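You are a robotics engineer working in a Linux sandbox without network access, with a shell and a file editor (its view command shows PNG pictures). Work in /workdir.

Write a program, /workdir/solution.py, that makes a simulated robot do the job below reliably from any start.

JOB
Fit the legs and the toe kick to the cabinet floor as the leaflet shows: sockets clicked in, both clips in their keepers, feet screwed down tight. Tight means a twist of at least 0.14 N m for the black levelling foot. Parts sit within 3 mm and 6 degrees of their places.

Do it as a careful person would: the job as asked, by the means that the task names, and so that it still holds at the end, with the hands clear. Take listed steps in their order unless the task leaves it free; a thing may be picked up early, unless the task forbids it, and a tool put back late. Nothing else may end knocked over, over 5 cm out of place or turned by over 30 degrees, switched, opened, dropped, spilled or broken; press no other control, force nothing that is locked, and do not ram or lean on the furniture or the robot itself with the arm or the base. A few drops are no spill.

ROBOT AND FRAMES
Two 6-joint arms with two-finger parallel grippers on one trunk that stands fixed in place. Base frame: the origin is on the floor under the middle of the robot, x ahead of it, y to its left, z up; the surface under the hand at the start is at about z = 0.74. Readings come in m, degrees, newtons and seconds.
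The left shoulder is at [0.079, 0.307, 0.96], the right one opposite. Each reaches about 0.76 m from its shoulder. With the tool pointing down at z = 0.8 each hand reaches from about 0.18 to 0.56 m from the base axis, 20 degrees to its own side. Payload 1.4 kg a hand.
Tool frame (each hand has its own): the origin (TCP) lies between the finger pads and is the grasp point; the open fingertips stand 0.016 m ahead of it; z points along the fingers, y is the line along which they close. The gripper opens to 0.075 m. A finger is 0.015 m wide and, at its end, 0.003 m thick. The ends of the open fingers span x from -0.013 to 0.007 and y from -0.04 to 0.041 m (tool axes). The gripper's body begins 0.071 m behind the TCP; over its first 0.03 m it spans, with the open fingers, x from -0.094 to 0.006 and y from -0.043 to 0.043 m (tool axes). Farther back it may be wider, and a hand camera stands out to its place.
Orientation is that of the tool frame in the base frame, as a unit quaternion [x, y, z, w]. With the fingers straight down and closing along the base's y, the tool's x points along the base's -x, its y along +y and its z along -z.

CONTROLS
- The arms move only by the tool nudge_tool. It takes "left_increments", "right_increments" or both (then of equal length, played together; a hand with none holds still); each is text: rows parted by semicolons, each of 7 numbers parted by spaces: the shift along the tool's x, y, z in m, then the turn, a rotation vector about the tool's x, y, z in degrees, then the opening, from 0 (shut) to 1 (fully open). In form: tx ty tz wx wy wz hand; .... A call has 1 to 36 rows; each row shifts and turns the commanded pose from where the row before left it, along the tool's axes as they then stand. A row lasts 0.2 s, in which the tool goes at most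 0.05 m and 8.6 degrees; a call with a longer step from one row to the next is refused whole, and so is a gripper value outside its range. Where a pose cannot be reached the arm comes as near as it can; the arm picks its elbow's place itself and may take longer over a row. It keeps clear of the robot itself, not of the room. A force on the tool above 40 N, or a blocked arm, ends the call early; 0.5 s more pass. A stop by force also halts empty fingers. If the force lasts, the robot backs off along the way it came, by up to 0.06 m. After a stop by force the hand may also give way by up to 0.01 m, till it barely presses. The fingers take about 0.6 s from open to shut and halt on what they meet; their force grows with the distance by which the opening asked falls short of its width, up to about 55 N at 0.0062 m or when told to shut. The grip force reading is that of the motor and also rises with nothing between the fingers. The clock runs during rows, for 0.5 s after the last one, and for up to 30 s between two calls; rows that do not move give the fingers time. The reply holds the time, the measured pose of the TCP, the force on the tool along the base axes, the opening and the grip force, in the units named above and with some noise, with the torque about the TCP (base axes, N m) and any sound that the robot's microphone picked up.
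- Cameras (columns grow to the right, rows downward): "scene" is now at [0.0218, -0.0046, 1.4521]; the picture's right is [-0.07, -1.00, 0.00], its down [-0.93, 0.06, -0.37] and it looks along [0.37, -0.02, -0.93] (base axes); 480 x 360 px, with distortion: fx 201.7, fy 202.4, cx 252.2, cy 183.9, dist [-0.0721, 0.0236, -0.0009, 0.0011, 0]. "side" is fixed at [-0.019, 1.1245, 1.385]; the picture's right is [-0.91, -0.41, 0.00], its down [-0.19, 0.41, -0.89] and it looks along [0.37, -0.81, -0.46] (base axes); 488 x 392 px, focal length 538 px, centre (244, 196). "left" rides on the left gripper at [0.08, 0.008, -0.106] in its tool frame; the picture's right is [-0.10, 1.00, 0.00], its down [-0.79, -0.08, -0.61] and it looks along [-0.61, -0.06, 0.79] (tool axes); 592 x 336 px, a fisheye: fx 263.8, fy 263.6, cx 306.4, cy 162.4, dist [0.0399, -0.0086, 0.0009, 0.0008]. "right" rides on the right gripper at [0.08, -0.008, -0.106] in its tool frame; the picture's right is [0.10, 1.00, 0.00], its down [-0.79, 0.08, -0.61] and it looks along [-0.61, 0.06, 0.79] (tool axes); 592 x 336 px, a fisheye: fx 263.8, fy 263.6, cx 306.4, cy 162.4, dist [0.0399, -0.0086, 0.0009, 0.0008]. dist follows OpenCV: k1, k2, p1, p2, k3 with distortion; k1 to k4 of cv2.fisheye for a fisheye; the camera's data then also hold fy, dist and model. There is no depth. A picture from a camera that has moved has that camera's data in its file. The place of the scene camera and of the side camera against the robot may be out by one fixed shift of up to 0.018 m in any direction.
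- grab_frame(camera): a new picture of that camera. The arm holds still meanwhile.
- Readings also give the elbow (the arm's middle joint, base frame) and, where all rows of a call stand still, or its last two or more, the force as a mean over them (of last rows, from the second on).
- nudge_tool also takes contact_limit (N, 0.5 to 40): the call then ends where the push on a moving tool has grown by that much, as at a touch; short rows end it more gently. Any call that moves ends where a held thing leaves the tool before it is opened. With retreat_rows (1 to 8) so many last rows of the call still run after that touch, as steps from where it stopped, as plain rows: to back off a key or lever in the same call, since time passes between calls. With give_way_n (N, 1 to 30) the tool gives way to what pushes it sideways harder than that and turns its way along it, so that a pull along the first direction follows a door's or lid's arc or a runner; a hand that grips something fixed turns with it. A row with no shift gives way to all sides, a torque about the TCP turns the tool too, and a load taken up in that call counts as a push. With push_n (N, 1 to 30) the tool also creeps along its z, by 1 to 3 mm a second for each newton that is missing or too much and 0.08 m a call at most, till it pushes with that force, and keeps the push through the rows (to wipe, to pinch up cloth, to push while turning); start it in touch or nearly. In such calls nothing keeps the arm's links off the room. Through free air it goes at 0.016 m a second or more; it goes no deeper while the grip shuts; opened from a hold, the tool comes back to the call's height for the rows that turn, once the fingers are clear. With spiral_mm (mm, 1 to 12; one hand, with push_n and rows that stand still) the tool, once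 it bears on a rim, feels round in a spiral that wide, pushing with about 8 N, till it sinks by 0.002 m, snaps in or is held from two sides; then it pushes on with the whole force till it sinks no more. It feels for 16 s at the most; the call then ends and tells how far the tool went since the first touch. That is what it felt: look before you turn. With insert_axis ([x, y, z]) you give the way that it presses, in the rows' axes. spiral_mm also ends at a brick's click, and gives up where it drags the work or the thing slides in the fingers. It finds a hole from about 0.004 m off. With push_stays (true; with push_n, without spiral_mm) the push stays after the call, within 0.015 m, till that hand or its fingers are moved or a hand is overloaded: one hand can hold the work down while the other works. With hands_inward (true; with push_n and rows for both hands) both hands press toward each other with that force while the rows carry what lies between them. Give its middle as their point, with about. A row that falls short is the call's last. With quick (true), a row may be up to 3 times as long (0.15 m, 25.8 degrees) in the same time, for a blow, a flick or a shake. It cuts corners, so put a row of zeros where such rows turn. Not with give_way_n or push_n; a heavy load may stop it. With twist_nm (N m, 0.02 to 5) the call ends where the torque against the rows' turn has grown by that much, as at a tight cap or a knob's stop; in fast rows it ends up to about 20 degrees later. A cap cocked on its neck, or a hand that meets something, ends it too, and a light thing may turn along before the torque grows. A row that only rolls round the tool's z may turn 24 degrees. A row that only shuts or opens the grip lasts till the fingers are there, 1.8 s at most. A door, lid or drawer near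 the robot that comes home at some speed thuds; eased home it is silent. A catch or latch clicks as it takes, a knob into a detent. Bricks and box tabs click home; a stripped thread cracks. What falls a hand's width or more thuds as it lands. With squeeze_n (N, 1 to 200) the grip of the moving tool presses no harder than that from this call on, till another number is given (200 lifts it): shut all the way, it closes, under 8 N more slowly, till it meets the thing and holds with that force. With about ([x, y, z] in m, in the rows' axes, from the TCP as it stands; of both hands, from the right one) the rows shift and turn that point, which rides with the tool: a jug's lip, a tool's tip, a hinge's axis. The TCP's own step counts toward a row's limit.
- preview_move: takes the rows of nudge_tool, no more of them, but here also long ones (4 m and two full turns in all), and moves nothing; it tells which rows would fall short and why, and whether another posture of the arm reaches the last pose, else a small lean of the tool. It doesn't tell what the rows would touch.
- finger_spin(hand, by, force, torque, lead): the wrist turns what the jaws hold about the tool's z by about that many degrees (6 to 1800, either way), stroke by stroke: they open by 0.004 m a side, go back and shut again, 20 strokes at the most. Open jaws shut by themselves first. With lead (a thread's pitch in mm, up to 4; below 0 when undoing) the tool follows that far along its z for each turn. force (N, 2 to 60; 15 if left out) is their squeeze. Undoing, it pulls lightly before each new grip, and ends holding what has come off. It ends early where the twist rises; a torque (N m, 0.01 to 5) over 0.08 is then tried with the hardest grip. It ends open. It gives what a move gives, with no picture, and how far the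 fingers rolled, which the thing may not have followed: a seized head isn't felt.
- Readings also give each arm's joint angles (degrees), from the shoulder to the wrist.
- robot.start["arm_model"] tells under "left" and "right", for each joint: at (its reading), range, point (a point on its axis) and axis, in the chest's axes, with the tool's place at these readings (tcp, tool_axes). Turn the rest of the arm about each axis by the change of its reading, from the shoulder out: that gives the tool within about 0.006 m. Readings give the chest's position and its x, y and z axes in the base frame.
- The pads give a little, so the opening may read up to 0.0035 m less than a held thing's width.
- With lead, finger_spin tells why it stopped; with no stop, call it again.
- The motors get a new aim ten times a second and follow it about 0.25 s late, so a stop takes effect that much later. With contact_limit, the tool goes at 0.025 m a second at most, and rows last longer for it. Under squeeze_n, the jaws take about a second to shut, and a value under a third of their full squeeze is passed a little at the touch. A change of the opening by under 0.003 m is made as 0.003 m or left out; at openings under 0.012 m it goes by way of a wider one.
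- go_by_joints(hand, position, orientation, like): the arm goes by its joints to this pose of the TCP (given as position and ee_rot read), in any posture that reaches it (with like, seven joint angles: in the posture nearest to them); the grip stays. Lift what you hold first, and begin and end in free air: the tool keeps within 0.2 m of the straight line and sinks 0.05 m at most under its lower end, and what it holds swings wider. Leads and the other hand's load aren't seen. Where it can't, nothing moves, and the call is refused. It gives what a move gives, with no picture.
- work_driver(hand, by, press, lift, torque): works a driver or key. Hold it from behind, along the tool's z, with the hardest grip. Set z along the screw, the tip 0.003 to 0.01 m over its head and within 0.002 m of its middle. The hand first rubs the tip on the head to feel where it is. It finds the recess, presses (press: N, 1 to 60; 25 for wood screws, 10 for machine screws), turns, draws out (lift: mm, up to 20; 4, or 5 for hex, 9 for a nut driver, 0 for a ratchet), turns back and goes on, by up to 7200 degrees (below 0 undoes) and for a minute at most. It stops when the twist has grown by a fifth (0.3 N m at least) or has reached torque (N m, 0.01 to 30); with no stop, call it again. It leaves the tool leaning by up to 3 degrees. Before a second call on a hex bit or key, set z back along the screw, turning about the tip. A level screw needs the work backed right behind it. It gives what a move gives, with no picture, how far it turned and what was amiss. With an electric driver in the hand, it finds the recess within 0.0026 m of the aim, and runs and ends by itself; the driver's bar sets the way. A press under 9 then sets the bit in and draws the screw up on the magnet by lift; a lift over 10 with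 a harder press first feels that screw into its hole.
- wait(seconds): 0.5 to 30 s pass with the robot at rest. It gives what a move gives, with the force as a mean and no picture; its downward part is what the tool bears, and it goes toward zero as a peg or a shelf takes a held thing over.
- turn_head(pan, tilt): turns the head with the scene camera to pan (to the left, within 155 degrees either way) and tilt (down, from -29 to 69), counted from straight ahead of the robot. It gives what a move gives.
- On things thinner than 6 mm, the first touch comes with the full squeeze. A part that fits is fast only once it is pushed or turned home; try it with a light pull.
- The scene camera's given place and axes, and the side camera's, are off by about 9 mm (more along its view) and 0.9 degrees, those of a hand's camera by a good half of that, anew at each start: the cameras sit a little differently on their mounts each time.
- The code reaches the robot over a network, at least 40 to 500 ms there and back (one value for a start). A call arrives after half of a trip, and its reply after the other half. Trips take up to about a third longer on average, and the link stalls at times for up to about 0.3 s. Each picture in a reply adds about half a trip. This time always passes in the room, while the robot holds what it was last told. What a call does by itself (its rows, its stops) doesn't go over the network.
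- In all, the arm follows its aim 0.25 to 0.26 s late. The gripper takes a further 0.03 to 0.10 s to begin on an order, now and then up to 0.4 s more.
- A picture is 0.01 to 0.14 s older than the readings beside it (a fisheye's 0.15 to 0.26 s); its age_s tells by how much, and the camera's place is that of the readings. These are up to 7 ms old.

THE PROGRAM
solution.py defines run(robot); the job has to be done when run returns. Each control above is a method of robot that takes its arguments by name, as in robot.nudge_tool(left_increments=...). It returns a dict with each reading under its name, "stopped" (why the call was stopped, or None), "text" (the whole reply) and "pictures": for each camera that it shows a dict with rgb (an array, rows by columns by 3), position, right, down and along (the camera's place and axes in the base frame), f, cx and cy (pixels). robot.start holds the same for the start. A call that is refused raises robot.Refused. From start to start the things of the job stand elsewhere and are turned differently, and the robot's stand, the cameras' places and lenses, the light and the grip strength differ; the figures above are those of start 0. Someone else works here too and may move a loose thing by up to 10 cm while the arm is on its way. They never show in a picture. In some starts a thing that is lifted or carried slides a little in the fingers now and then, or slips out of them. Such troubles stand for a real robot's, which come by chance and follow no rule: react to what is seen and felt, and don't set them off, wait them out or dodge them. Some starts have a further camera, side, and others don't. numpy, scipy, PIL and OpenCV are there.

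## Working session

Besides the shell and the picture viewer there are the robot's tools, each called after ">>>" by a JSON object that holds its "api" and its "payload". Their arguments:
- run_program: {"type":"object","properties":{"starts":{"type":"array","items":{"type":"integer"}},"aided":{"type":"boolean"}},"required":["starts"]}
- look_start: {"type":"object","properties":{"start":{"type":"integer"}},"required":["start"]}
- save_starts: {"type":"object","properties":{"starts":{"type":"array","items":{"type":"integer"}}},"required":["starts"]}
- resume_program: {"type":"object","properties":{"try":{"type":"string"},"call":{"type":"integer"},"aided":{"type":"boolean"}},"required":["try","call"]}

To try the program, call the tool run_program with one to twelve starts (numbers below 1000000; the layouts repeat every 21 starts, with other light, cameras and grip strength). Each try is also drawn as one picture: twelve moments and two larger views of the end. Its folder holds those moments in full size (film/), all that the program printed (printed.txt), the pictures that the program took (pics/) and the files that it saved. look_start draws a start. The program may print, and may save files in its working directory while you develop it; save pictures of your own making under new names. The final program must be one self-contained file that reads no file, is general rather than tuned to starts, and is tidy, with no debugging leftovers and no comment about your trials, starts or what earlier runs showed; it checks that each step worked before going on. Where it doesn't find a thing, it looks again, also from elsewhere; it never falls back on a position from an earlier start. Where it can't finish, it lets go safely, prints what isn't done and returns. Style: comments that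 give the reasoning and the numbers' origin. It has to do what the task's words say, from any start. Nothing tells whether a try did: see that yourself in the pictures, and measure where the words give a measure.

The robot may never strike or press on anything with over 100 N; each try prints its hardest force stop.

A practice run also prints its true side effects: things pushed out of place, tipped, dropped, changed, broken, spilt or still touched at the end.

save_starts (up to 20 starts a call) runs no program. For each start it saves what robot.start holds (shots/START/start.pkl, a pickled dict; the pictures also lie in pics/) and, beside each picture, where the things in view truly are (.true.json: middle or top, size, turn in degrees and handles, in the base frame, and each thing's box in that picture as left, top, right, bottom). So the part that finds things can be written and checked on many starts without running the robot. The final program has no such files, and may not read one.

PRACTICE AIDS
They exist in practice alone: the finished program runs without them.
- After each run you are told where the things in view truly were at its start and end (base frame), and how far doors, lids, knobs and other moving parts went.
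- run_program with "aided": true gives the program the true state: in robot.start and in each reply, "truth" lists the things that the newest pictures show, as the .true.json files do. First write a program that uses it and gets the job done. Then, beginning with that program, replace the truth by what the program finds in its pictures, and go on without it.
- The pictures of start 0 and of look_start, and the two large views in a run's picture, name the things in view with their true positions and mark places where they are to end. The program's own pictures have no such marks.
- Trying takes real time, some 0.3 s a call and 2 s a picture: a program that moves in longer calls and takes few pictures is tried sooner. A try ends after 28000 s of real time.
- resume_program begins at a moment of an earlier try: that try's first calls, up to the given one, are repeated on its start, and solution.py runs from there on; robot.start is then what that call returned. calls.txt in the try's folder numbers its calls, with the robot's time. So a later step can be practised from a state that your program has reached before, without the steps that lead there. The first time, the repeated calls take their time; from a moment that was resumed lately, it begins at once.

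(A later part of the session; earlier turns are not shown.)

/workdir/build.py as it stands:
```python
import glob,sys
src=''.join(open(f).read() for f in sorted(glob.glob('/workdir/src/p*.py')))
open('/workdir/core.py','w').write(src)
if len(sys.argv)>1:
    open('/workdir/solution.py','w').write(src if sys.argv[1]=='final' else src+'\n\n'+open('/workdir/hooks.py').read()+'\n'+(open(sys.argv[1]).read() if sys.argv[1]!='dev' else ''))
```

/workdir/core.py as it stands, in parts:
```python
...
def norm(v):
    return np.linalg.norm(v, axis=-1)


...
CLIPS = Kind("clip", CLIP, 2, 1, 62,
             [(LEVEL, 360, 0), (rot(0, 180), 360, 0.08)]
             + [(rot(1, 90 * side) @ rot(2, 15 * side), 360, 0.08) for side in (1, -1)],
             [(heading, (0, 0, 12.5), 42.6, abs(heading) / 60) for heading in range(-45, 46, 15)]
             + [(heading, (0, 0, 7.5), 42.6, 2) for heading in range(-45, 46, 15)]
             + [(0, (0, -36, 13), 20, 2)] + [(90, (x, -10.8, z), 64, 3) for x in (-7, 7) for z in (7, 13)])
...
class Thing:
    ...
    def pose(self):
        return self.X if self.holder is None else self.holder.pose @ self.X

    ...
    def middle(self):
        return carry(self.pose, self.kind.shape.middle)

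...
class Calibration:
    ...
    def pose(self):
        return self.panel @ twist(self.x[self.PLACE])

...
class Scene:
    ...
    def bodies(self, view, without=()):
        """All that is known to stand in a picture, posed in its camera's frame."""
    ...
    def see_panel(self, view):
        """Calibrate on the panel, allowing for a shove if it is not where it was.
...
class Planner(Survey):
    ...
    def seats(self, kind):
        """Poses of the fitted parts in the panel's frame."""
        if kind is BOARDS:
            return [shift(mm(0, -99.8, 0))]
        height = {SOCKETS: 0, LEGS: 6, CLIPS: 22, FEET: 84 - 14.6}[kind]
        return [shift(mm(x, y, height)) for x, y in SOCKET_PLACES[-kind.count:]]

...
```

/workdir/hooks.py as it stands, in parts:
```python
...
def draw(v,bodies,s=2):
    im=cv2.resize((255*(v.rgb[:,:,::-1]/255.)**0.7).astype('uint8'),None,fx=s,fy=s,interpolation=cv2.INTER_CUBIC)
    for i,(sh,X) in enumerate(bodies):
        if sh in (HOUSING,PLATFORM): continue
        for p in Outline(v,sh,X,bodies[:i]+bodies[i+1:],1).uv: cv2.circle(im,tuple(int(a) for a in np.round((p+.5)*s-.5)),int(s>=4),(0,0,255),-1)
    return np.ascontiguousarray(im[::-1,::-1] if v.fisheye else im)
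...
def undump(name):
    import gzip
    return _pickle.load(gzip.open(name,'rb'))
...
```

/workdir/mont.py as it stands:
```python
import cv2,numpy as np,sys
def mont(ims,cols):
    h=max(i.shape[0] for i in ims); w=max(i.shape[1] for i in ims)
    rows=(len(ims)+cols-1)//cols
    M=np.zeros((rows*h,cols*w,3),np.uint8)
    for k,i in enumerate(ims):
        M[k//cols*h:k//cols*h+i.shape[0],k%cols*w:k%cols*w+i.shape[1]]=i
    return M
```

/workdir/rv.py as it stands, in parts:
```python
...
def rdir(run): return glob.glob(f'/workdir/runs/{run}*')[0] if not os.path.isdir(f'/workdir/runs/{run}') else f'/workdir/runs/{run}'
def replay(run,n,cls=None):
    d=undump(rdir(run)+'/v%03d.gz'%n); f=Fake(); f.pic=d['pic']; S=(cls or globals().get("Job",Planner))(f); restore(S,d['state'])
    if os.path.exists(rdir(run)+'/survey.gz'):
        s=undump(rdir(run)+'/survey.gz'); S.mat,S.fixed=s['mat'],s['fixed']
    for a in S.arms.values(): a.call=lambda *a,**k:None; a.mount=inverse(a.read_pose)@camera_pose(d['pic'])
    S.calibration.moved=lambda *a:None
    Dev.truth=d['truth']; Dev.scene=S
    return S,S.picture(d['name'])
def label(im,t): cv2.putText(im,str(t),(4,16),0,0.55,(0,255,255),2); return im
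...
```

```bash
cd /workdir && cat src/p6_arm.py && grep -n -i -E "clip|keeper|tongue" src/p2_shapes.py src/p4_kinds.py
```

```text
# -------------------------------------------------------------------------------------- arms

# N m per radian, from the joints' deflection under known loads.
STIFFNESS = np.array([330, 330, 370, 13.5, 13, 8])


class Arm:
    """One arm. Aim is the pose last commanded and read_pose the one that the motors tell;
    pose is where the tool truly is, as far as the calibration knows."""

    def __init__(self, name, scene):
        self.name, self.side, self.scene = name, SIDES[name], scene
        self.read(scene.robot.start)
        self.aim, self.opening, self.lead = self.read_pose, FULL_OPENING, np.zeros(6)
        self.mount = inverse(self.read_pose) @ camera_pose(scene.robot.start["pictures"][name])
        self.load_width, self.load_as_taken, self.load_from, self.mishaps = 0, LEVEL, LEVEL, []

    def read(self, reply):
        def value(key):
            return np.array(reply[f"{self.name}_{key}"], float)

        self.read_pose = shift(value("position"))
        self.read_pose[:3, :3] = Rotation.from_quat(value("ee_rot")).as_matrix()
        q, s = value("joint angles"), self.side
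        self.joints = np.array([-s * q[0], q[1], q[3], q[4], s * (q[5] - 90), s * q[6]])
        self.width, self.force = float(value("gripper_width")), value("force")
        self.torque = value("ft_torque")

    @property
    def pose(self):
        return self.scene.calibration.correction(self.name, self.joints) @ self.read_pose

    def joints_at(self, M):
        """The joint readings at which the tool truly is at M."""
        calibration = self.scene.calibration
        return joints_for(self.side, inverse(calibration.base(self.name)) @ M) - calibration.offsets(self.name)

    def pose_at(self, q):
        calibration = self.scene.calibration
        return calibration.base(self.name) @ tool_at(self.side, q + calibration.offsets(self.name))

    def call(self, control, **arguments):
        reply = getattr(self.scene.robot, control)(**arguments)
        for arm in self.scene.arms.values():
            arm.read(reply)
        self.scene.snapped |= "snap" in reply["text"]
        return reply

    def send(self, aims, opening=None, rest=0, **options):
        """Command these poses in turn, then some rows of rest. The reply's "short" tells
        whether the call ended early."""
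        self.opening = self.opening if opening is None else min(opening, FULL_OPENING)
        poses = [self.aim]
        for aim in aims:
            distance, angle = gap(poses[-1], aim)
            # A row may go 0.05 m and 8.6 degrees.
            poses += between(poses[-1], aim, 1 + int(max(distance / 0.04, angle / 8)))
        poses += poses[-1:] * rest
        steps, self.aim = [untwist(inverse(A) @ B) for A, B in zip(poses, poses[1:])], poses[-1]
        for k in range(0, len(steps), 36):
            rows = "; ".join("%.5f %.5f %.5f %.3f %.3f %.3f %.4f"
                             % (*d[:3], *np.degrees(d[3:]), self.opening / FULL_OPENING)
                             for d in steps[k:k + 36])
            reply = self.call("nudge_tool", **{self.name + "_increments": rows}, **options)
            reply["short"] = bool(reply["stopped"]) or "out of reach" in reply["text"]
            if reply["short"]:
                self.aim = self.aim_after(reply, poses[k:])
                break
        thing = self.load
        if thing and not self.opening and (self.width < self.load_width - 0.008 or "left the tool" in reply["text"]):
            self.scene.things.remove(thing)
            self.scene.last_loss = self.pose[:3, 3]
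            raise Trouble(f"the {thing.kind.name} slipped out of the fingers")
        return reply

    def aim_after(self, reply, poses):
        """Where a call that ended early has left the command. A stop sets it to the measured pose.
        A row that falls short leaves it at the nearest pose within reach, which is not the
        measured one while the hand presses on something."""
        short = re.search(r"row (\d+):.*?short by ([\d.]+) m and ([\d.]+) degrees", reply["text"])
        if reply["stopped"] or not short:
            return self.read_pose
        asked = poses[int(short[1])]
        d = untwist(inverse(asked) @ self.read_pose).reshape(2, 3)
        most = np.minimum(norm(d), [float(short[2]), np.radians(float(short[3]))])
        return asked @ twist((unit(d) * most[:, None]).ravel())

    def as_read(self, M):
        return inverse(self.scene.calibration.correction(self.name, self.joints_at(M))) @ M

    def follow(self, poses, opening=None, rest=1):
        """Go through true poses in free air."""
        reply = self.send([self.as_read(M) for M in poses], opening, rest)
        if reply["short"]:
            raise Trouble(f"the {self.name} arm was stopped on its way: {reply['stopped'] or 'out of reach'}")

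    def off(self, goal, point):
        """What is missing to a goal: the shift of a point of the tool, and the turn (base axes)."""
        pose = self.pose
        return np.r_[carry(goal, point) - carry(pose, point), untwist(goal @ inverse(pose))[3:]]

    def height_over(self, goal, point):
        """Under a push the links bend, unseen by the motors, by a millimetre for each 4 N."""
        return max(self.force[2] - 3, 0) / 4000 - self.off(goal, point)[2]

    def come_again(self, motion, point):
        """Move the aim, backing off by more than every joint's friction and coming again the
        same way, so that the friction is the same each time. False at the end of the reach."""
        centre = carry(self.aim, point)
        aim = shift(centre) @ twist(motion) @ shift(-centre) @ self.aim
        away = tool_at(self.side, joints_for(self.side, shift(0.007 * UP) @ aim) + [0.5, 0, 0, 0, -1.4, 1.5])
        reply = self.send([away, away, *between(away, aim, 2)], rest=1)
        # Friction alone reads as up to some 15 N.
        if reply["stopped"] or norm(self.force) > 26:
            self.send([shift(0.015 * UP) @ self.read_pose], rest=1)
            raise Trouble(f"the {self.name} hand has met something")
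        return not reply["short"]

    def settle(self, goal, point=PAD, within=0.001, degrees=1.0, tries=6):
        """Friction leaves the tool millimetres from its aim: move the aim until it is there.
        What is left after two tries is partly chance, and is made up for only by half."""
        for k in range(tries):
            off = self.off(goal, point)
            if norm(off[:2]) < within and abs(off[2]) < 0.0015 and np.degrees(norm(off[3:])) < degrees:
                return
            if not self.come_again(off if k < 2 else off / 2, point):
                return

    def anchor(self, pose):
        """Note how far the aim has to lead, against friction and weight, to be at this true pose."""
        self.lead = joints_for(self.side, self.aim) - self.joints_at(pose)

    def bent(self, pose, point, force, torque=(0, 0, 0)):
        """The aim at which the soft joints, held at a true pose, exert a force at a point of the
        tool and a torque (base axes)."""
        q = self.joints_at(pose)
        bend = jacobian(self.side, q, point).T @ np.r_[force, torque] / STIFFNESS
        return tool_at(self.side, q + self.lead + np.degrees(bend))

    def work(self, point, moves, opening=None, rest=1, **options):
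        """Go through true poses, each with the loads that the tool is to exert there."""
        return self.send([self.bent(pose, point, *loads) for pose, *loads in moves], opening, rest, **options)

    def shyness(self, tools):
        """What has gone wrong once is likely to go wrong again if it is done the same way."""
        return sum(2 * (norm((tools - M)[..., :3, 3]) < 0.08) * (norm((tools - M)[..., :3, :3]).max(-1) < 0.35)
                   for M in self.mishaps)

    # -- finding a way

    @property
    def load(self):
        return next((thing for thing in self.scene.things if thing.holder is self), None)

    def points(self, opening):
        """Points of the hand and of what it holds, in the tool frame."""
        if self.load is None:
            return hand_points(opening, self.side)
        return np.vstack([hand_points(self.width, self.side), carry(self.load.X, self.load.kind.points)])

    def clearance(self, tools, opening, obstacles):
        """The level of clearance that the empty hand has at each of these poses."""
        hand = hand_points(opening, self.side)
        # The robot keeps clear of its platform by its own readings, which differ from the truth.
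        x, _, z = np.vstack([carry(poses, hand).T.swapaxes(0, 1)
                             for poses in (tools, tool_at(self.side, self.joints_at(tools)))]).swapaxes(0, 1)
        inside = (x < PLATFORM_EDGE + 0.001) & (z < PLATFORM_TOP) & (z > PLATFORM_UNDERSIDE - 0.005)
        # The housing stands far out from the tool's line, where an error of the wrist counts most.
        margins = 0.001 + 0.008 * (hand[:, 0] < -0.08)
        return obstacles.level(carry(tools, hand), margins) * ~inside.any(0)

    def route(self, goal, opening):
        """A way up and out of the present pose, across by the joints, and down to the goal."""
        obstacles = Obstacles(self.scene.heights())
        points = np.vstack([self.points(opening), self.points(self.opening)])
        # Narrow ways are only taken once other grasps and the other hand have had their chance.
        bold = len(self.mishaps) > 3

        def ways_out(M):
            outward = unit((M[:3, 3] - shoulder(self.side)) * [1, 1, 0])
            for up, out in itertools.product((0, 0.025, 0.05, 0.08, 0.12, 0.17, 0.23),
                                             (0, -0.04, -0.09, -0.15, 0.04, 0.09)):
                way = np.array(between(M, shift(up * UP + out * outward) @ M, 6 if up or out else 1))
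                q = self.joints_at(way)
                # Straight up nothing can be in the way.
                if joint_room(q).min() > min(1, joint_room(self.joints_at(M)) - 0.01) and (
                        not out or obstacles.level(carry(way, points), 0.004).min() >= 2 - bold):
                    yield up + 1.5 * abs(out), list(way), q[-1]

        pairs = sorted(itertools.product(ways_out(self.pose), list(ways_out(goal))),
                       key=lambda pair: pair[0][0] + pair[1][0])
        # Where the wrist's range lets the tool rise no farther, the shoulder can swing it higher.
        for (margin, level), swing in itertools.product([(0.025, 5), (0.012, 3)] + bold * [(0.005, 1)], (0, 14, 28)):
            for (_, up, first), (_, down, last) in pairs:
                stops = [first, *(q - [0, swing, 0, 0, 0, 0] for q in (first, last)), last]
                legs = [self.pose_at(np.linspace(a, b, 2 + int(np.abs(b - a).max() / 2)))
                        for a, b in zip(stops, stops[1:])]
                if all(obstacles.level(carry(leg, points), margin).min() >= level
                       for leg in (legs[1][[0, -1]], legs[1][::4], np.vstack(legs))):
                    return thinned([self.pose, *up, *np.vstack(legs), *down[::-1], goal])
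        self.mishaps.append(goal)
        raise Trouble(f"no free way for the {self.name} hand")

    def travel(self, goal, opening=None):
        """Go to a pose in free air; the other arm gets out of the way first."""
        for other in self.scene.arms.values():
            if other is not self and gap(goal, self.home)[0] > 0.01:
                other.park()
        opening = self.opening if opening is None else opening
        self.follow(self.route(goal, opening), opening, rest=2)

    @property
    def home(self):
        """Beside the robot, out of the head camera's view of the table."""
        return hand_pose((0.16, 0.52 * self.side, 1.0), 60 * self.side, 0)

    @property
    def parked(self):
        return gap(self.pose, self.home)[0] < 0.04

    def park(self):
        if not self.parked:
            self.travel(self.home)
            # Here the arm rests within 5 mm of its command; more means that the aim is out of step.
            if gap(self.aim, self.read_pose)[0] > 0.007 or gap(self.aim, self.read_pose)[1] > 3:
                self.aim = self.read_pose

    def view_points(self, point, distance, obstacles):
        """Poses at which the tool points at a place from a distance, with their costs and rolls.
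        That puts the place into the half of the picture that the fingers leave free."""
        headings, pitches, nearer = (a.ravel() for a in np.meshgrid(
            np.arange(-180, 180, 15), np.arange(-20, 61, 10), (0, 0.05, 0.1, 0.16)))
        poses = hand_pose(point, headings, pitches) @ shift(np.outer(distance + nearer, -UP))
        q = self.joints_at(poses)
        cost = (pitches / 40) ** 2 + 12 * nearer + np.abs(q[:, 4]) / 60 + np.abs(q[:, 5]) / 200
        fit = np.flatnonzero(joint_room(q) > 6)
        fit = fit[obstacles.level(carry(poses[fit], self.points(FULL_OPENING)), 0.03) == 5]
        return poses[fit], cost[fit], q[fit, 5]


def thinned(poses):
    """As few of the poses as keep the steps within a row's length; corners stay."""
    kept = [poses[0]]
    for before, pose, after in zip(poses, poses[1:], poses[2:]):
        distance, angle = gap(kept[-1], after)
        so_far, on = pose[:3, 3] - kept[-1][:3, 3], after[:3, 3] - pose[:3, 3]
        if distance > 0.035 or angle > 7.5 or (min(norm(so_far), norm(on)) > 0.001
                                               and unit(so_far) @ unit(on) < 0.8):
            kept.append(pose)
    return kept[1:] + [poses[-1]]
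src/p2_shapes.py:137:# socket's plate, and the lower end of leg, foot, clip and board, each as it is when fitted.
src/p2_shapes.py:156:CLIP = Shape([Tube((0, 0), 21.3, (0, 20), BLUE, 16.5), box((-10.2, 10.2), (-42.8, -18), (15.5, 20), BLUE),
src/p2_shapes.py:158:KEEPERS = mm((-130, 14, 0), (130, 14, 0))
src/p2_shapes.py:159:# Brown front and top, bare back with a loop, the keeper, for each front leg.
src/p4_kinds.py:119:CLIPS = Kind("clip", CLIP, 2, 1, 62,
src/p4_kinds.py:130:SMALL_KINDS = (SOCKETS, LEGS, FEET, CLIPS)
src/p4_kinds.py:131:LEAFLET_ORDER = (SOCKETS, LEGS, BOARDS, CLIPS, FEET)
```

```bash
cd /workdir && cat zz.py | head -40; python3 rv.py 083_start257 85 86 87 92 2>&1 | tail -5
```

```text
import sys,cv2,glob,numpy as np,json
from mont import mont
d=glob.glob(f'/workdir/runs/{sys.argv[1]}*')[0]; x,y,w,h=map(int,sys.argv[2].split(',')); ims=[]
for n in sys.argv[3:]:
    f=glob.glob(f'{d}/pics/{int(n):03d}_*.png')[0]; im=cv2.imread(f)[::-1,::-1][y:y+h,x:x+w]; print(n,json.load(open(f[:-3]+'json'))['position'])
    im=cv2.resize((255*(im/255.)**0.55).astype('uint8'),None,fx=2.4,fy=2.4,interpolation=cv2.INTER_CUBIC); cv2.putText(im,n,(4,16),0,0.55,(0,255,255),2); ims.append(im)
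cv2.imwrite('/workdir/tmp/a.png',mont(ims,4))
```

View /workdir/tmp/a.png

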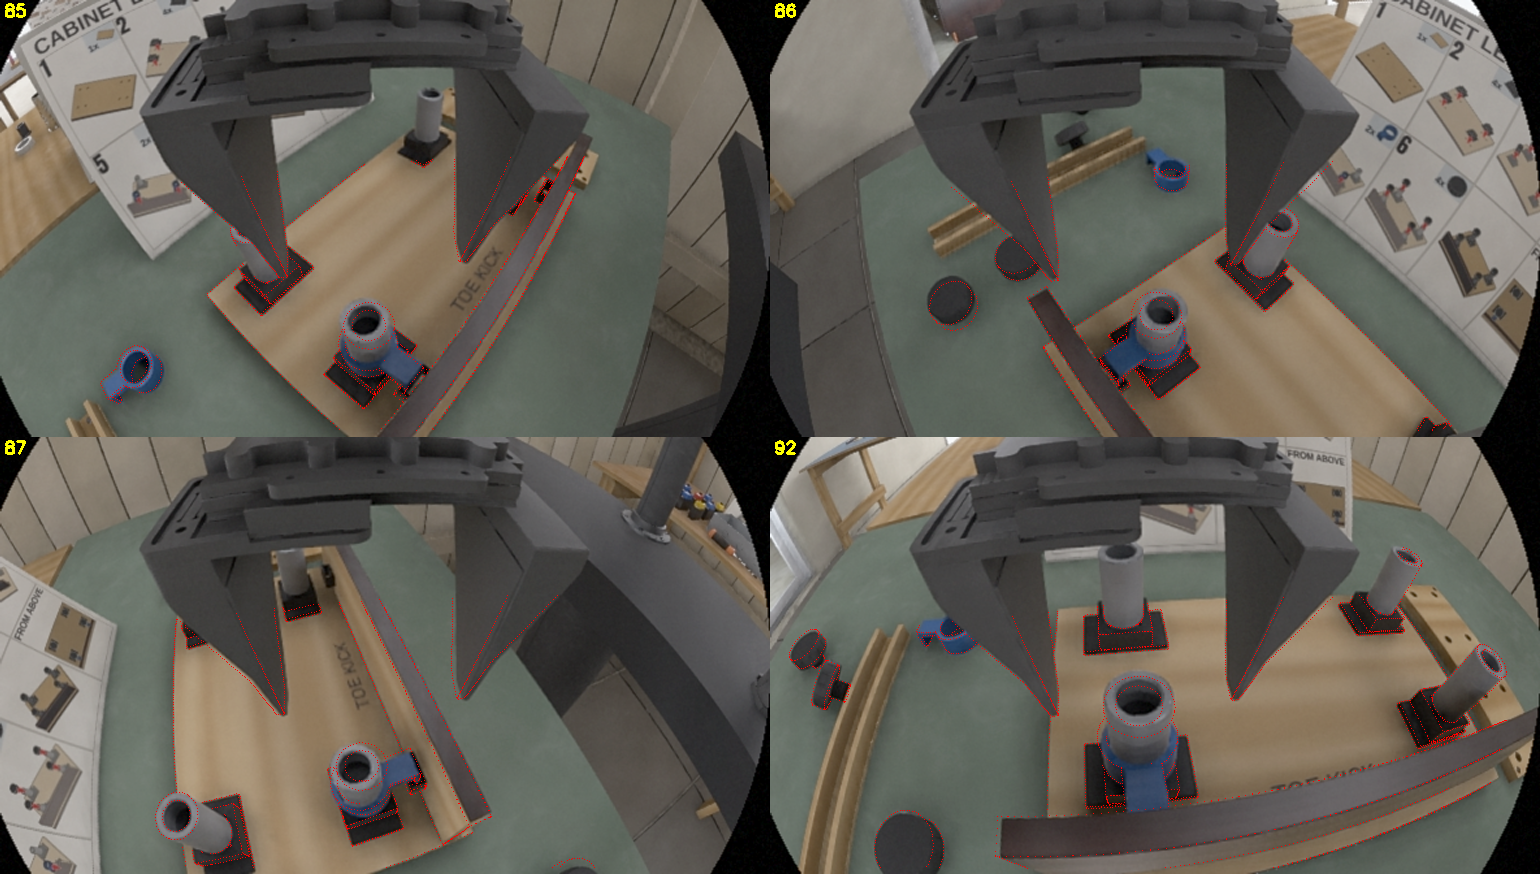

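```bash
cd /workdir && sed -n 130,194p src/p2_shapes.py; sed -n 100,163p src/p4_kinds.py; cat rv.py
```

```text
                j = near[m]
                depth[j], stuff[j], who[j], normal[j] = t[m], solid.stuff, i, n[m] @ X[:3, :3].T
    return depth, stuff, who, normal


# ------------------------------------------------------------------------------------- parts
# Sizes in mm, measured in close pictures. Origins: the panel's top, the underside of the
# socket's plate, and the lower end of leg, foot, clip and board, each as it is when fitted.

PANEL_THICKNESS = 0.018
SOCKET_PLACES = [(x, y) for y in (80, -45) for x in (-130, 130)]
DARK = {BLACK: 1, BROWN: 0.7, GREY: 0.6}

# The long edge on the toe kick's side has a dark band.
PANEL = Shape([box((-190, 190), (-119.5, 120), (-18, 0), WOOD),
               box((-190, 190), (-120, -119.5), (-18, -0.05), BLACK)]
              + [Tube((x + peg, y), 4.5, (-0.5, 0.05), BLACK)
                 for x, y in SOCKET_PLACES for peg in (-24, 24)], {WOOD: 1})
SOCKET = Shape([box((-34.8, 34.8), (-21.8, 21.8), (0, 4.5), BLACK)]
               + [box(*sides[::order], (4.5, 22), BLACK) for order in (1, -1)
                  for sides in (((-21, 21), (13.2, 21)), ((-21, 21), (-21, -13.2)))]
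               + [Tube((x, 0), 4, (-7, 0), BLACK) for x in (-24, 24)]
               + [Ball((x, 0, -7), 4, BLACK) for x in (-24, 24)], DARK)
LEG = Shape([box((-11, 11), (-11, 11), (0, 16), GREY), Tube((0, 0), 15.9, (16, 77.7), GREY, 10.4)],
            {GREY: 1, BLACK: 0.6, WHITE: 0.3})
FOOT = Shape([Tube((0, 0), 9.3, (0, 17.5), BLACK), Tube((0, 0), 23.3, (17.5, 31.3), BLACK)], DARK)
CLIP = Shape([Tube((0, 0), 21.3, (0, 20), BLUE, 16.5), box((-10.2, 10.2), (-42.8, -18), (15.5, 20), BLUE),
              box((-10.2, 10.2), (-42.8, -38.5), (0, 15.5), BLUE)], {BLUE: 1})
KEEPERS = mm((-130, 14, 0), (130, 14, 0))
# Brown front and top, bare back with a loop, the keeper, for each front leg.
BOARD = Shape([box((-190, 190), (-7.3, 7.8), (0, 84.5), WOOD),
               box((-190, 190), (-7.8, -7.3), (0, 85), BROWN),
               box((-190, 190), (-7.8, 7.8), (84.5, 85), BROWN)]
              + [box(np.add(x, span), y, (18, 32), BLACK) for x in (-130, 130)
                 for span, y in (((-14, 14), (7.8, 10.5)), ((-14, 14), (18, 20.5)),
                                 ((-14, -11.5), (8, 20)), ((11.5, 14), (8, 20)))],
              {BROWN: 1, BLACK: 0.8, WOOD: 1})

# A finger is a wedge: (z, back x, front x, thickness) of its sections, in the tool frame.
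FINGER_SECTIONS = [(16.5, 2, 4, 3.4), (12.5, -9.5, 4.4, 3.8), (-13, -26, 7, 6.5),
                   (-45, -47, 10.3, 16), (-57, -62, 11.5, 20), (-66, -92, 12, 21)]


def finger(side, sections):
    rings = [[(x, side * y, z) for x in (back, front) for y in (0, thick)]
             for z, back, front, thick in sections]
    return [Convex(mm(*itertools.chain(*rings[k:k + 3])), FINGER)
            for k in range(0, len(rings) - 1, 2)]


HAND_LOOKS = {BLACK: 1, GREY: 1, BROWN: 0.7}
FINGERS = {side: Shape(finger(side, FINGER_SECTIONS[:5]), HAND_LOOKS) for side in (1, -1)}
# Wider than the real housing: what lies near its outline is left out of all fits.
HOUSING = Shape([box((-94, 14), (-68, 68), (-130, -53), FINGER)], HAND_LOOKS)


def panel_with(sockets):
    blocks = [Convex(carry(socket.X, solid.points), BLACK) for socket in sockets for solid in SOCKET.solids[:5]]
    return Shape(PANEL.solids + blocks, {WOOD: 1})


def finger_pair(width):
    """Both fingers as one shape, to find the camera's place on its mount."""
    return Shape([Convex(s.points + [0, side * width / 2, 0], FINGER)
                  for side in FINGERS for s in FINGERS[side].solids], HAND_LOOKS)


# A socket balances on its pegs or leans on them and the plate's edge, by 31 degrees.
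SOCKETS = Kind("socket", SOCKET, 4, 2, 11,
               [(LEVEL, 180, 0), (rot(0, 31), 360, 0.02), (rot(0, 92), 360, 0.08), (rot(0, 180), 180, 0.08)],
               [(0, (0, 0, 18), 42.4, 0), (90, (0, 0, 17), 42.4, 0.3)]
               + [(0, (0, y, 18), 42.4, 3) for y in (-14, 14)]
               + [(90, (x, 0, 18), 42.4, 3) for x in (-14, 14)] + [(0, (0, 0, 2), 69.6, 4)])
# Seen from its end it hides a peg, and is measured twice as badly.
SOCKETS.blindness += 2 * np.abs(SOCKETS.grasps[:, 1, 1])
LEGS = Kind("leg", LEG, 4, 4, 16,
            [(LEVEL, 90, 0), (rot(0, 180), 90, 0.08)]
            + [(rot(0, 90) @ rot(2, roll), 360, 0.08) for roll in (0, 30, 60)],
            [(heading, (0, 0, 56), 32, 0) for heading in range(0, 90, 15)],
            subtle=rot(2, np.arange(-42, 46, 6)))
# A foot stands on its stud, or leans on stud and rim by 45 degrees.
FEET = Kind("foot", FOOT, 4, 24, 14.6,
            [(LEVEL, 1, 0), (rot(0, 45), 360, 0.05), (rot(0, 90), 360, 0.08), (rot(0, 180), 1, 0.1)],
            [(0, (0, 0, 24.5), 47.6, 0), (0, (0, 0, 20), 47.6, 3)])
CLIPS = Kind("clip", CLIP, 2, 1, 62,
             [(LEVEL, 360, 0), (rot(0, 180), 360, 0.08)]
             + [(rot(1, 90 * side) @ rot(2, 15 * side), 360, 0.08) for side in (1, -1)],
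             [(heading, (0, 0, 12.5), 42.6, abs(heading) / 60) for heading in range(-45, 46, 15)]
             + [(heading, (0, 0, 7.5), 42.6, 2) for heading in range(-45, 46, 15)]
             + [(0, (0, -36, 13), 20, 2)] + [(90, (x, -10.8, z), 64, 3) for x in (-7, 7) for z in (7, 13)])
BOARDS = Kind("toe kick", BOARD, 1, 1, 0,
              [(LEVEL, 360, 0)],
              [(90, (x, 0, z), 16, abs(x) / 40 + (z - 60) / 60) for x in (-24, -12, 0, 12, 24) for z in (60, 72)]
              + [(0, (x, 17.5, 25), 28, 4) for x in (-130, 130)],
              subtle=shift(grid((-100, 100), (0, 0), (0, 0), 2.5)))
SMALL_KINDS = (SOCKETS, LEGS, FEET, CLIPS)
LEAFLET_ORDER = (SOCKETS, LEGS, BOARDS, CLIPS, FEET)


class Thing:
    """A part. X is its pose in its holder: the base (None), a hand or the panel."""

    def __init__(self, kind, X, cov, seen_from):
        self.kind, self.X, self.cov, self.holder = kind, X, cov, None
        self.seen_from, self.seen_in, self.doubts, self.done = seen_from, None, 0, False

    @property
    def pose(self):
        return self.X if self.holder is None else self.holder.pose @ self.X

    @property
    def middle(self):
        return carry(self.pose, self.kind.shape.middle)

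    @property
    def heading(self):
        return np.degrees(np.arctan2(self.pose[1, 0], self.pose[0, 0]))

    @property
    def tip(self):
        """Its lower end, in its holder's frame."""
        return carry(self.X, self.kind.shape.points[:, 2].min() * UP)

    def put(self, pose):
        self.X = pose if self.holder is None else inverse(self.holder.pose) @ pose

    def hand_to(self, holder):
        pose, self.holder = self.pose, holder
        self.put(pose)
# replay helper: scene + view of picture n of a run
import sys,os,glob
os.environ['OMP_NUM_THREADS']='1'
from mont import mont
_src=open('/workdir/core.py').read(); _h=open('/workdir/hooks.py').read()
_h=_h.replace("_LOG=open('log.txt','w',buffering=1)","import sys; _LOG=sys.stdout").replace("_ST=int(_os.getcwd().split('start')[-1].split('_')[0])","_ST=0")
_h=_h.replace("@wrap(Scene,'picture')\n","")
exec(compile(_src,'core.py','exec')); exec(compile(_h,'hooks.py','exec'))
class Fake:
    start={f'{n}_{k}':v for n in SIDES for k,v in(('position',[0,0,0]),('ee_rot',[0,0,0,1]),('joint angles',[0]*7),('gripper_width',0),('ft_torque',[0]*3),('force',[0]*3))}
    start['pictures']={n:dict(right=[1,0,0],down=[0,1,0],along=[0,0,1],position=[0,0,0]) for n in SIDES}
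    def grab_frame(s,camera): return {'pictures':{camera:s.pic}}
def rdir(run): return glob.glob(f'/workdir/runs/{run}*')[0] if not os.path.isdir(f'/workdir/runs/{run}') else f'/workdir/runs/{run}'
def replay(run,n,cls=None):
    d=undump(rdir(run)+'/v%03d.gz'%n); f=Fake(); f.pic=d['pic']; S=(cls or globals().get("Job",Planner))(f); restore(S,d['state'])
    if os.path.exists(rdir(run)+'/survey.gz'):
        s=undump(rdir(run)+'/survey.gz'); S.mat,S.fixed=s['mat'],s['fixed']
    for a in S.arms.values(): a.call=lambda *a,**k:None; a.mount=inverse(a.read_pose)@camera_pose(d['pic'])
    S.calibration.moved=lambda *a:None
    Dev.truth=d['truth']; Dev.scene=S
    return S,S.picture(d['name'])
def label(im,t): cv2.putText(im,str(t),(4,16),0,0.55,(0,255,255),2); return im
if __name__=='__main__':
    run=sys.argv[1]; ims=[]; s=float(os.environ.get('S',1.3)); raw=os.environ.get('RAW')
    for n in sys.argv[2:]:
        S,v=replay(run,int(n))
        if not raw and v.name in SIDES:
            log=lambda *a:None
            S.see_panel(v)
            for t in S.things:
                if t.holder is S.arms[v.name]: S.see(v,t,spread(2,3))
        im=draw(v,[] if raw=='2' else S.bodies(v),s)
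        if os.environ.get('CROP'):
            x,y,w,h=[int(float(a)*s) for a in os.environ['CROP'].split(',')]; im=np.ascontiguousarray(im[y:y+h,x:x+w])
        ims.append(label(im,n))
    cv2.imwrite('/workdir/tmp/a.png',mont(ims,int(os.environ.get('C',2))))
```

```bash
cd /workdir && cat > z2.py <<'E'
import sys,cv2,glob,numpy as np,json
from mont import mont
# z2.py run scale n:x,y,w,h ...
ims=[]
for a in sys.argv[2:]:
    run,n,box=a.split(':'); x,y,w,h=map(int,box.split(','))
    d=glob.glob(f'/workdir/runs/{run}*')[0]
    f=glob.glob(f'{d}/pics/{int(n):03d}_*.png')[0]; im=cv2.imread(f)[::-1,::-1][y:y+h,x:x+w]
    s=float(sys.argv[1])
    im=cv2.resize((255*(im/255.)**0.55).astype('uint8'),None,fx=s,fy=s,interpolation=cv2.INTER_CUBIC); cv2.putText(im,n,(4,16),0,0.55,(0,255,255),2); ims.append(im)
cv2.imwrite('/workdir/tmp/a.png',mont(ims,3))
E
R=083_start257; python3 z2.py 4.5 $R:85:235,220,110,100 $R:86:245,215,110,100 $R:87:235,220,110,100 $R:92:235,180,110,110; ls runs/$R/pics | sed -n 170,240p | tr '\n' ' '
```

```text
619_right.png 623_left.json 623_left.png 633_left.json 633_left.png 638_left.json 638_left.png 650_left.json 650_left.png 653_left.json 653_left.png 656_left.json 656_left.png 658_scene.json 658_scene.png 661_left.json 661_left.png 664_left.json 664_left.png 668_right.json 668_right.png 672_left.json 672_left.png 682_scene.json 682_scene.png 685_left.json 685_left.png 688_left.json 688_left.png 701_left.json 701_left.png 712_left.json 712_left.png 722_scene.json 722_scene.png 725_left.json 725_left.png 728_left.json 728_left.png 731_left.json 731_left.png 739_scene.json 739_scene.png 742_left.json 742_left.png 745_left.json 745_left.png 754_left.json 754_left.png 758_left.json 758_left.png 775_left.json 775_left.png 778_left.json 778_left.png 791_scene.json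 791_scene.png 794_left.json 794_left.png 798_right.json 798_right.png 802_left.json 802_left.png 810_left.json 810_left.png 814_left.json 814_left.png Traceback (most recent call last):
  File "/workdir/z2.py", line 8, in <module>
    f=glob.glob(f'{d}/pics/{int(n):03d}_*.png')[0]; im=cv2.imread(f)[::-1,::-1][y:y+h,x:x+w]
      ~~~~~~~~~~~~~~~~~~~~~~~~~~~~~~~~~~~~~~~~~^^^
IndexError: list index out of range
```

View /workdir/tmp/a.png

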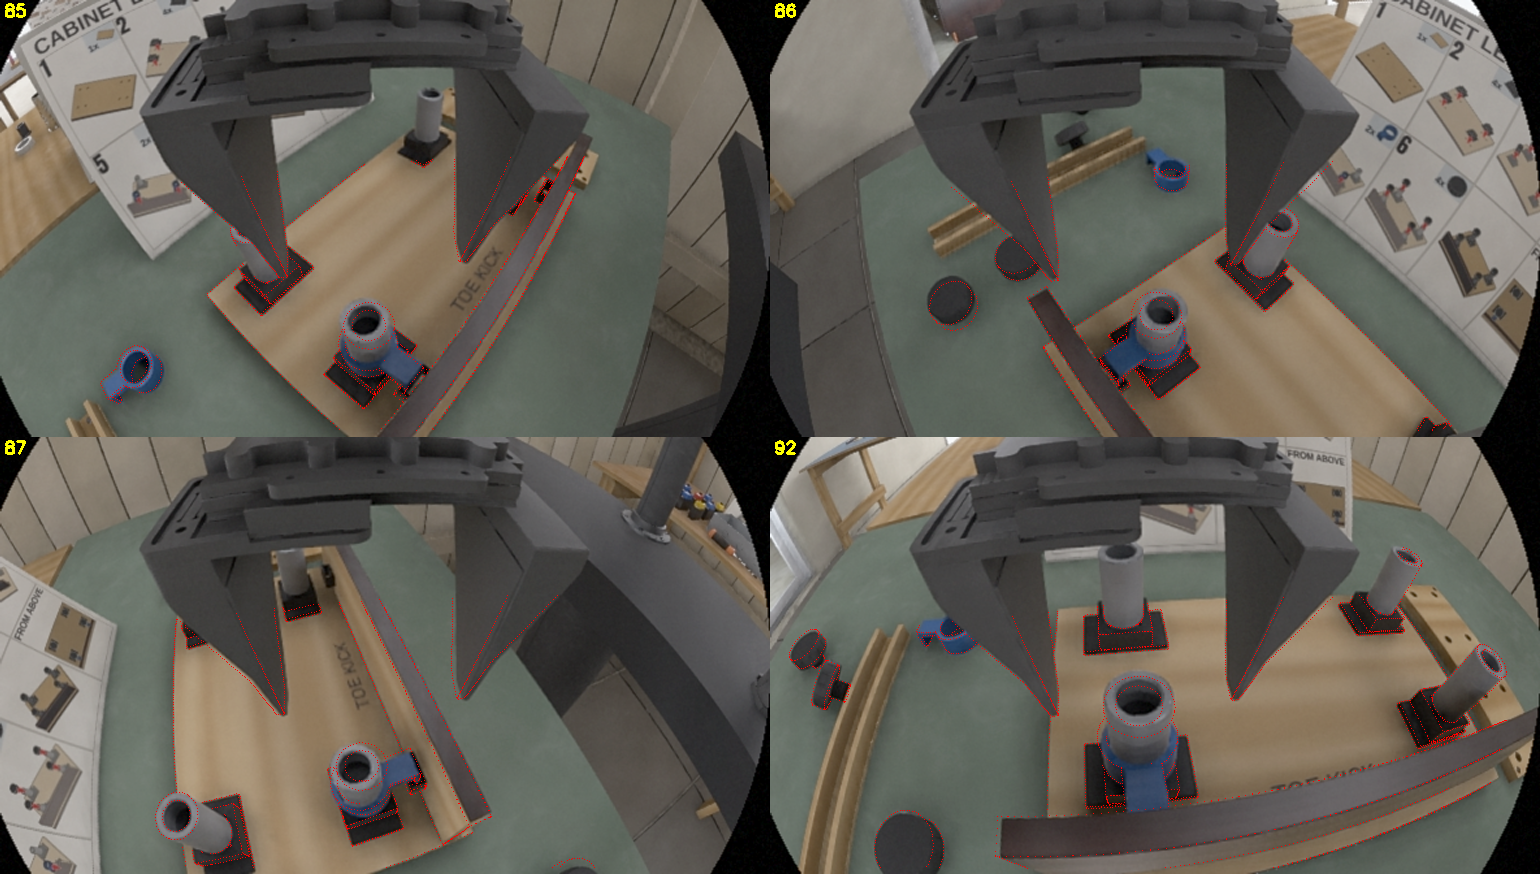

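```bash
cd /workdir && cat > z2.py <<'E'
from rv import *
ims=[]
s=float(sys.argv[1])
for a in sys.argv[2:]:
    run,n,box=a.split(':'); x,y,w,h=map(int,box.split(','))
    d=undump(rdir(run)+'/v%03d.gz'%int(n))
    im=np.asarray(d['pic']['rgb'])[::-1,::-1,::-1][y:y+h,x:x+w]
    im=cv2.resize((255*(im/255.)**0.55).astype('uint8'),None,fx=s,fy=s,interpolation=cv2.INTER_CUBIC); cv2.putText(im,n,(4,16),0,0.55,(0,255,255),2); ims.append(im)
cv2.imwrite('/workdir/tmp/a.png',mont(ims,3))
E
R=083_start257; python3 z2.py 4.5 $R:85:235,220,110,100 $R:86:245,215,110,100 $R:87:235,220,110,100 $R:92:235,170,110,100 $R:105:235,170,110,100 $R:106:235,170,110,100;  sed -n 785,830p runs/$R/log.txt | cut -c1-170; awk '$1>=794 && $1<=824' runs/$R/log.txt | cut -c1-170
```

```text
     CLIPS: self.fit_clip, FEET: self.fit_foot}[kind](seat)
     ~~~~~~~~~~~~~~~~~~~~~~~~~~~~~~~~~~~~~~~~~~~~~~~~^^^^^^
  File "solution.py", line 2577, in fit_clip
    raise Trouble("the clip's tongue does not go into its keeper")
<run_path>.Trouble: the clip's tongue does not go into its keeper

During handling of the above exception, another exception occurred:

Traceback (most recent call last):
  File "solution.py", line 2930, in run
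    try: f(Spy(robot))
         ~^^^^^^^^^^^^
  File "solution.py", line 2842, in run
    job.work()
    ~~~~~~~~^^
  File "solution.py", line 2812, in work
    in_order = (in_order or self.attempt(self.recover)) and self.attempt(self.step, *self.open_steps()[0])
                                                            ~~~~~~~~~~~~^^^^^^^^^^^^^^^^^^^^^^^^^^^^^^^^^^
  File "solution.py", line 2788, in attempt
    self.note(trouble)
    ~~~~~~~~~^^^^^^^^^
  File "solution.py", line 2906, in <lambda>
    old=getattr(cls,name); setattr(cls,name,lambda *a,**k:g(old,*a,**k))
                                                          ~^^^^^^^^^^^^
  File "solution.py", line 2983, in _
    if Dev.troubles>=MAX_TROUBLES: raise TooMany('too many troubles')
                                   ^^^^^^^^^^^^^^^^^^^^^^^^^^^^^^^^^^
<run_path>.TooMany: too many troubles

 794   add clip [627 340 749] t1
 794 CHECKPOINT  606
 794 == STEP toe kick [413.  39.] call 606 t1237 cpu124
 797 picture 90 left call 609
 797   learn panel_in q0.77 s0.76 n681 [ 0.1 -1.5  0.6] [-0.3  0.2 -0. ] off [-0.1  0.8  0.1  1.8  1.2  0.1] None
 799   see True q0.68 s0.62 n555 c0.59 [ 1.8 -0.8  0.6] [-0.7  0.1  0.1] toe kick [419  36 800] t1
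 803 picture 91 right call 613
 803   learn panel_in q0.72 s0.72 n572 [-0.1  0.1 -0.1] [0.2 0.  0. ] off [-0.3  0.6 -0.1 -4.   1.9  2.3] None
 805   see True q0.72 s0.71 n466 c0.40 [-1.7  0.8 -0.1] [-0.3 -0.1 -0.1] toe kick [420  38 800] t0
 805 >> check_board [ 0.7  0.1 -0.1] [-0.2 -0.1  0.1] no truth
 805 == result toe kick True [ 0.7  0.1 -0.1] [-0.2 -0.1  0.1] no truth
 805 CHECKPOINT  613
 805 == STEP clip [469. 168.] call 613 t1256 cpu128
 805 plan clip [460 169 799] left c2.9 g288 w0.0 lean1 room19 roll16 -> lean7 room24 roll17 [469 168 780] final 0.0s
 810 picture 92 left call 617
 810   learn panel_in q0.76 s0.76 n533 [-1.2  1.3 -0.5] [0.2 0.2 0.2] off [-0.1  0.8  0.1  2.   1.  -0. ] None
 810   see True q0.80 s0.79 n51 c0.91 [-1.5 -0.4  1.2] [ 1.4 -0.1  0. ] foot [419 322 757] t1
 810   see True q0.62 s0.62 n43 c0.74 [ 0.4  1.  -1.1] [ 1.2 -1.1 -0.9] foot [561 459 757] t48
 810   see True q0.65 s0.65 n46 c0.89 [ 0.6 -2.4  0.8] [-1.8  0.1 -0.5] clip [458 168 800] t8
 810 plan clip [458 168 800] left c3.0 g288 w0.0 lean8 room24 roll17 -> lean7 room24 roll17 [469 169 780] final 0.0s
 812   settle 2 [ 0.4  0.4 -0.9] [ 0.  -0.   0.1] F2
 813   settle 2 [ 0.1 -0.4 -0.3] [ 0.  -0.1 -0.1] F2
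 816 !! TROUBLE the clip slipped out of the fingers call 624 pic 92 attempt step fit_clip bring carry_out grasp follow send
 816 CHECKPOINT  624
 819 picture 93 scene call 627
 819   learn panel_in q0.93 s0.93 n507 [ 0.1  0.4 -0.4] [ 0.  -0.  -0.1] off  None
 822 picture 94 left call 630
 823   learn panel_in q0.73 s0.72 n225 [ 0.7  0.6 -0. ] [ 0.1 -0.1 -0.3] off [-0.1  0.8  0.1  2.   1.2  0.1] None
 823   see True q0.76 s0.76 n55 c0.87 [ 0.1 -0.2  1. ] [ 0.9 -0.8 -0. ] foot [614 530 760] t1
 823   add clip [628 340 749] t1
 823 CHECKPOINT  630
 823 == STEP clip [470. 169.] call 630 t1295 cpu130
 824 plan clip [627 340 750] left c11.0 g59 w0.5 lean30 room11 roll52 -> lean30 room16 roll99 [300 180 740] STAGE 1.2s
```

View /workdir/tmp/a.png

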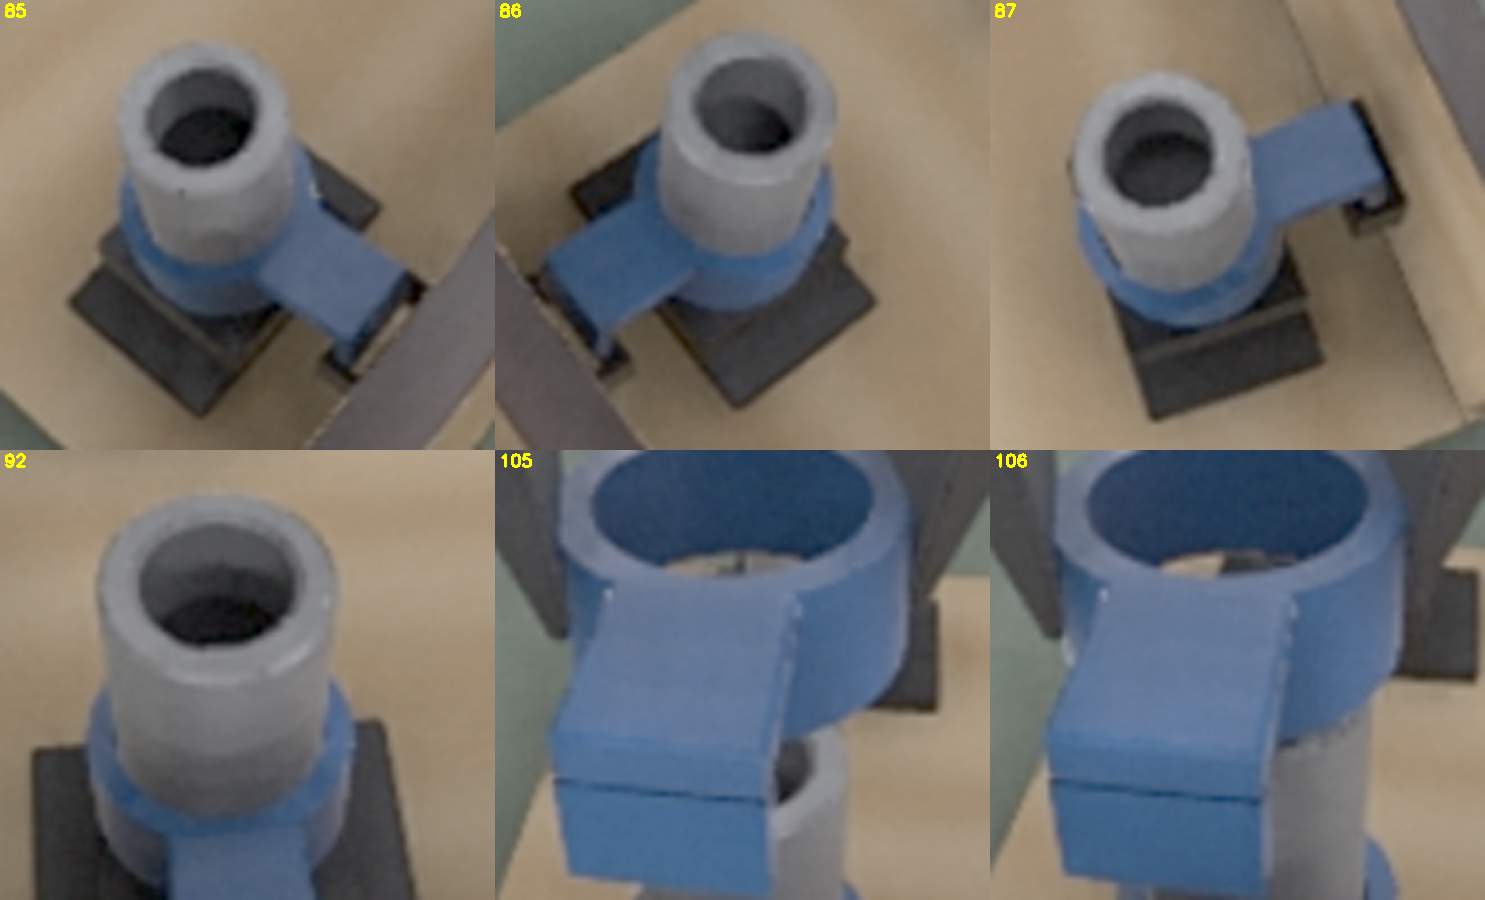

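```bash
cd /workdir && python3 build.py >/dev/null; cat > z3.py <<'E'
from rv import *
ims=[]
for a in sys.argv[1:]:
    run,n=a.split(':')
    S,v=replay(run,int(n)); S.see_panel(v); S.see_panel(v)
    t=min((t for t in S.things if t.kind is CLIPS and t.holder is S.calibration),key=lambda t:norm(t.middle-v.pose[:3,3]))
    seat=min(S.seats(CLIPS),key=lambda X:norm((X-t.X)[:3,3]))
    t.X=seat
    s=4.5
    im=draw(v,S.bodies(v),s)
    p=v.project(t.middle[None])[0] if hasattr(v,'project') else None
    u=np.array(p).ravel()[:2]
    x,y=int((592-u[0])*s),int((336-u[1])*s)
    im=np.ascontiguousarray(im[max(y-240,0):y+200,x-250:x+250]); im=(255*(im/255.)**0.6).astype('uint8')
    ims.append(label(cv2.resize(im,(500,440)),a))
cv2.imwrite('/workdir/tmp/a.png',mont(ims,3))
E
grep -n "def project\|def pixels" src/*.py; grep -E ">> measure|STEP" runs/079_start236/log.txt | grep -A2 "STEP clip" | cut -c1-140
```

```text
src/p3_vision.py:83:    def pixels(self, points):
 831 == STEP clip [469. 168.] call 549 t1138 cpu158
 944 == STEP toe kick [413.  39.] call 625 t1313 cpu176
 956 == STEP clip [469. 168.] call 632 t1334 cpu181
1026 == STEP toe kick [413.  39.] call 683 t1432 cpu188
1039 == STEP clip [469. 168.] call 693 t1456 cpu194
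1079 >> measure 106 True q0.62 [-0.2 -0.8  2.8] [0.8 0.9 1.4] no truth
1079 == STEP toe kick [412.  39.] call 723 t1517 cpu199
1143 == STEP clip [468. 169.] call 768 t1613 cpu211
1149 >> measure 114 True q0.81 [-1.   0.6  3.6] [ 0.6  2.1 -0. ] no truth
1149 == STEP clip [465. -91.] call 772 t1627 cpu212
1230 >> measure 120 True q0.69 [-0.3 -0.6 -0.8] [0.7 1.  1.4] no truth
1230 == STEP toe kick [412.  40.] call 827 t1750 cpu225
```

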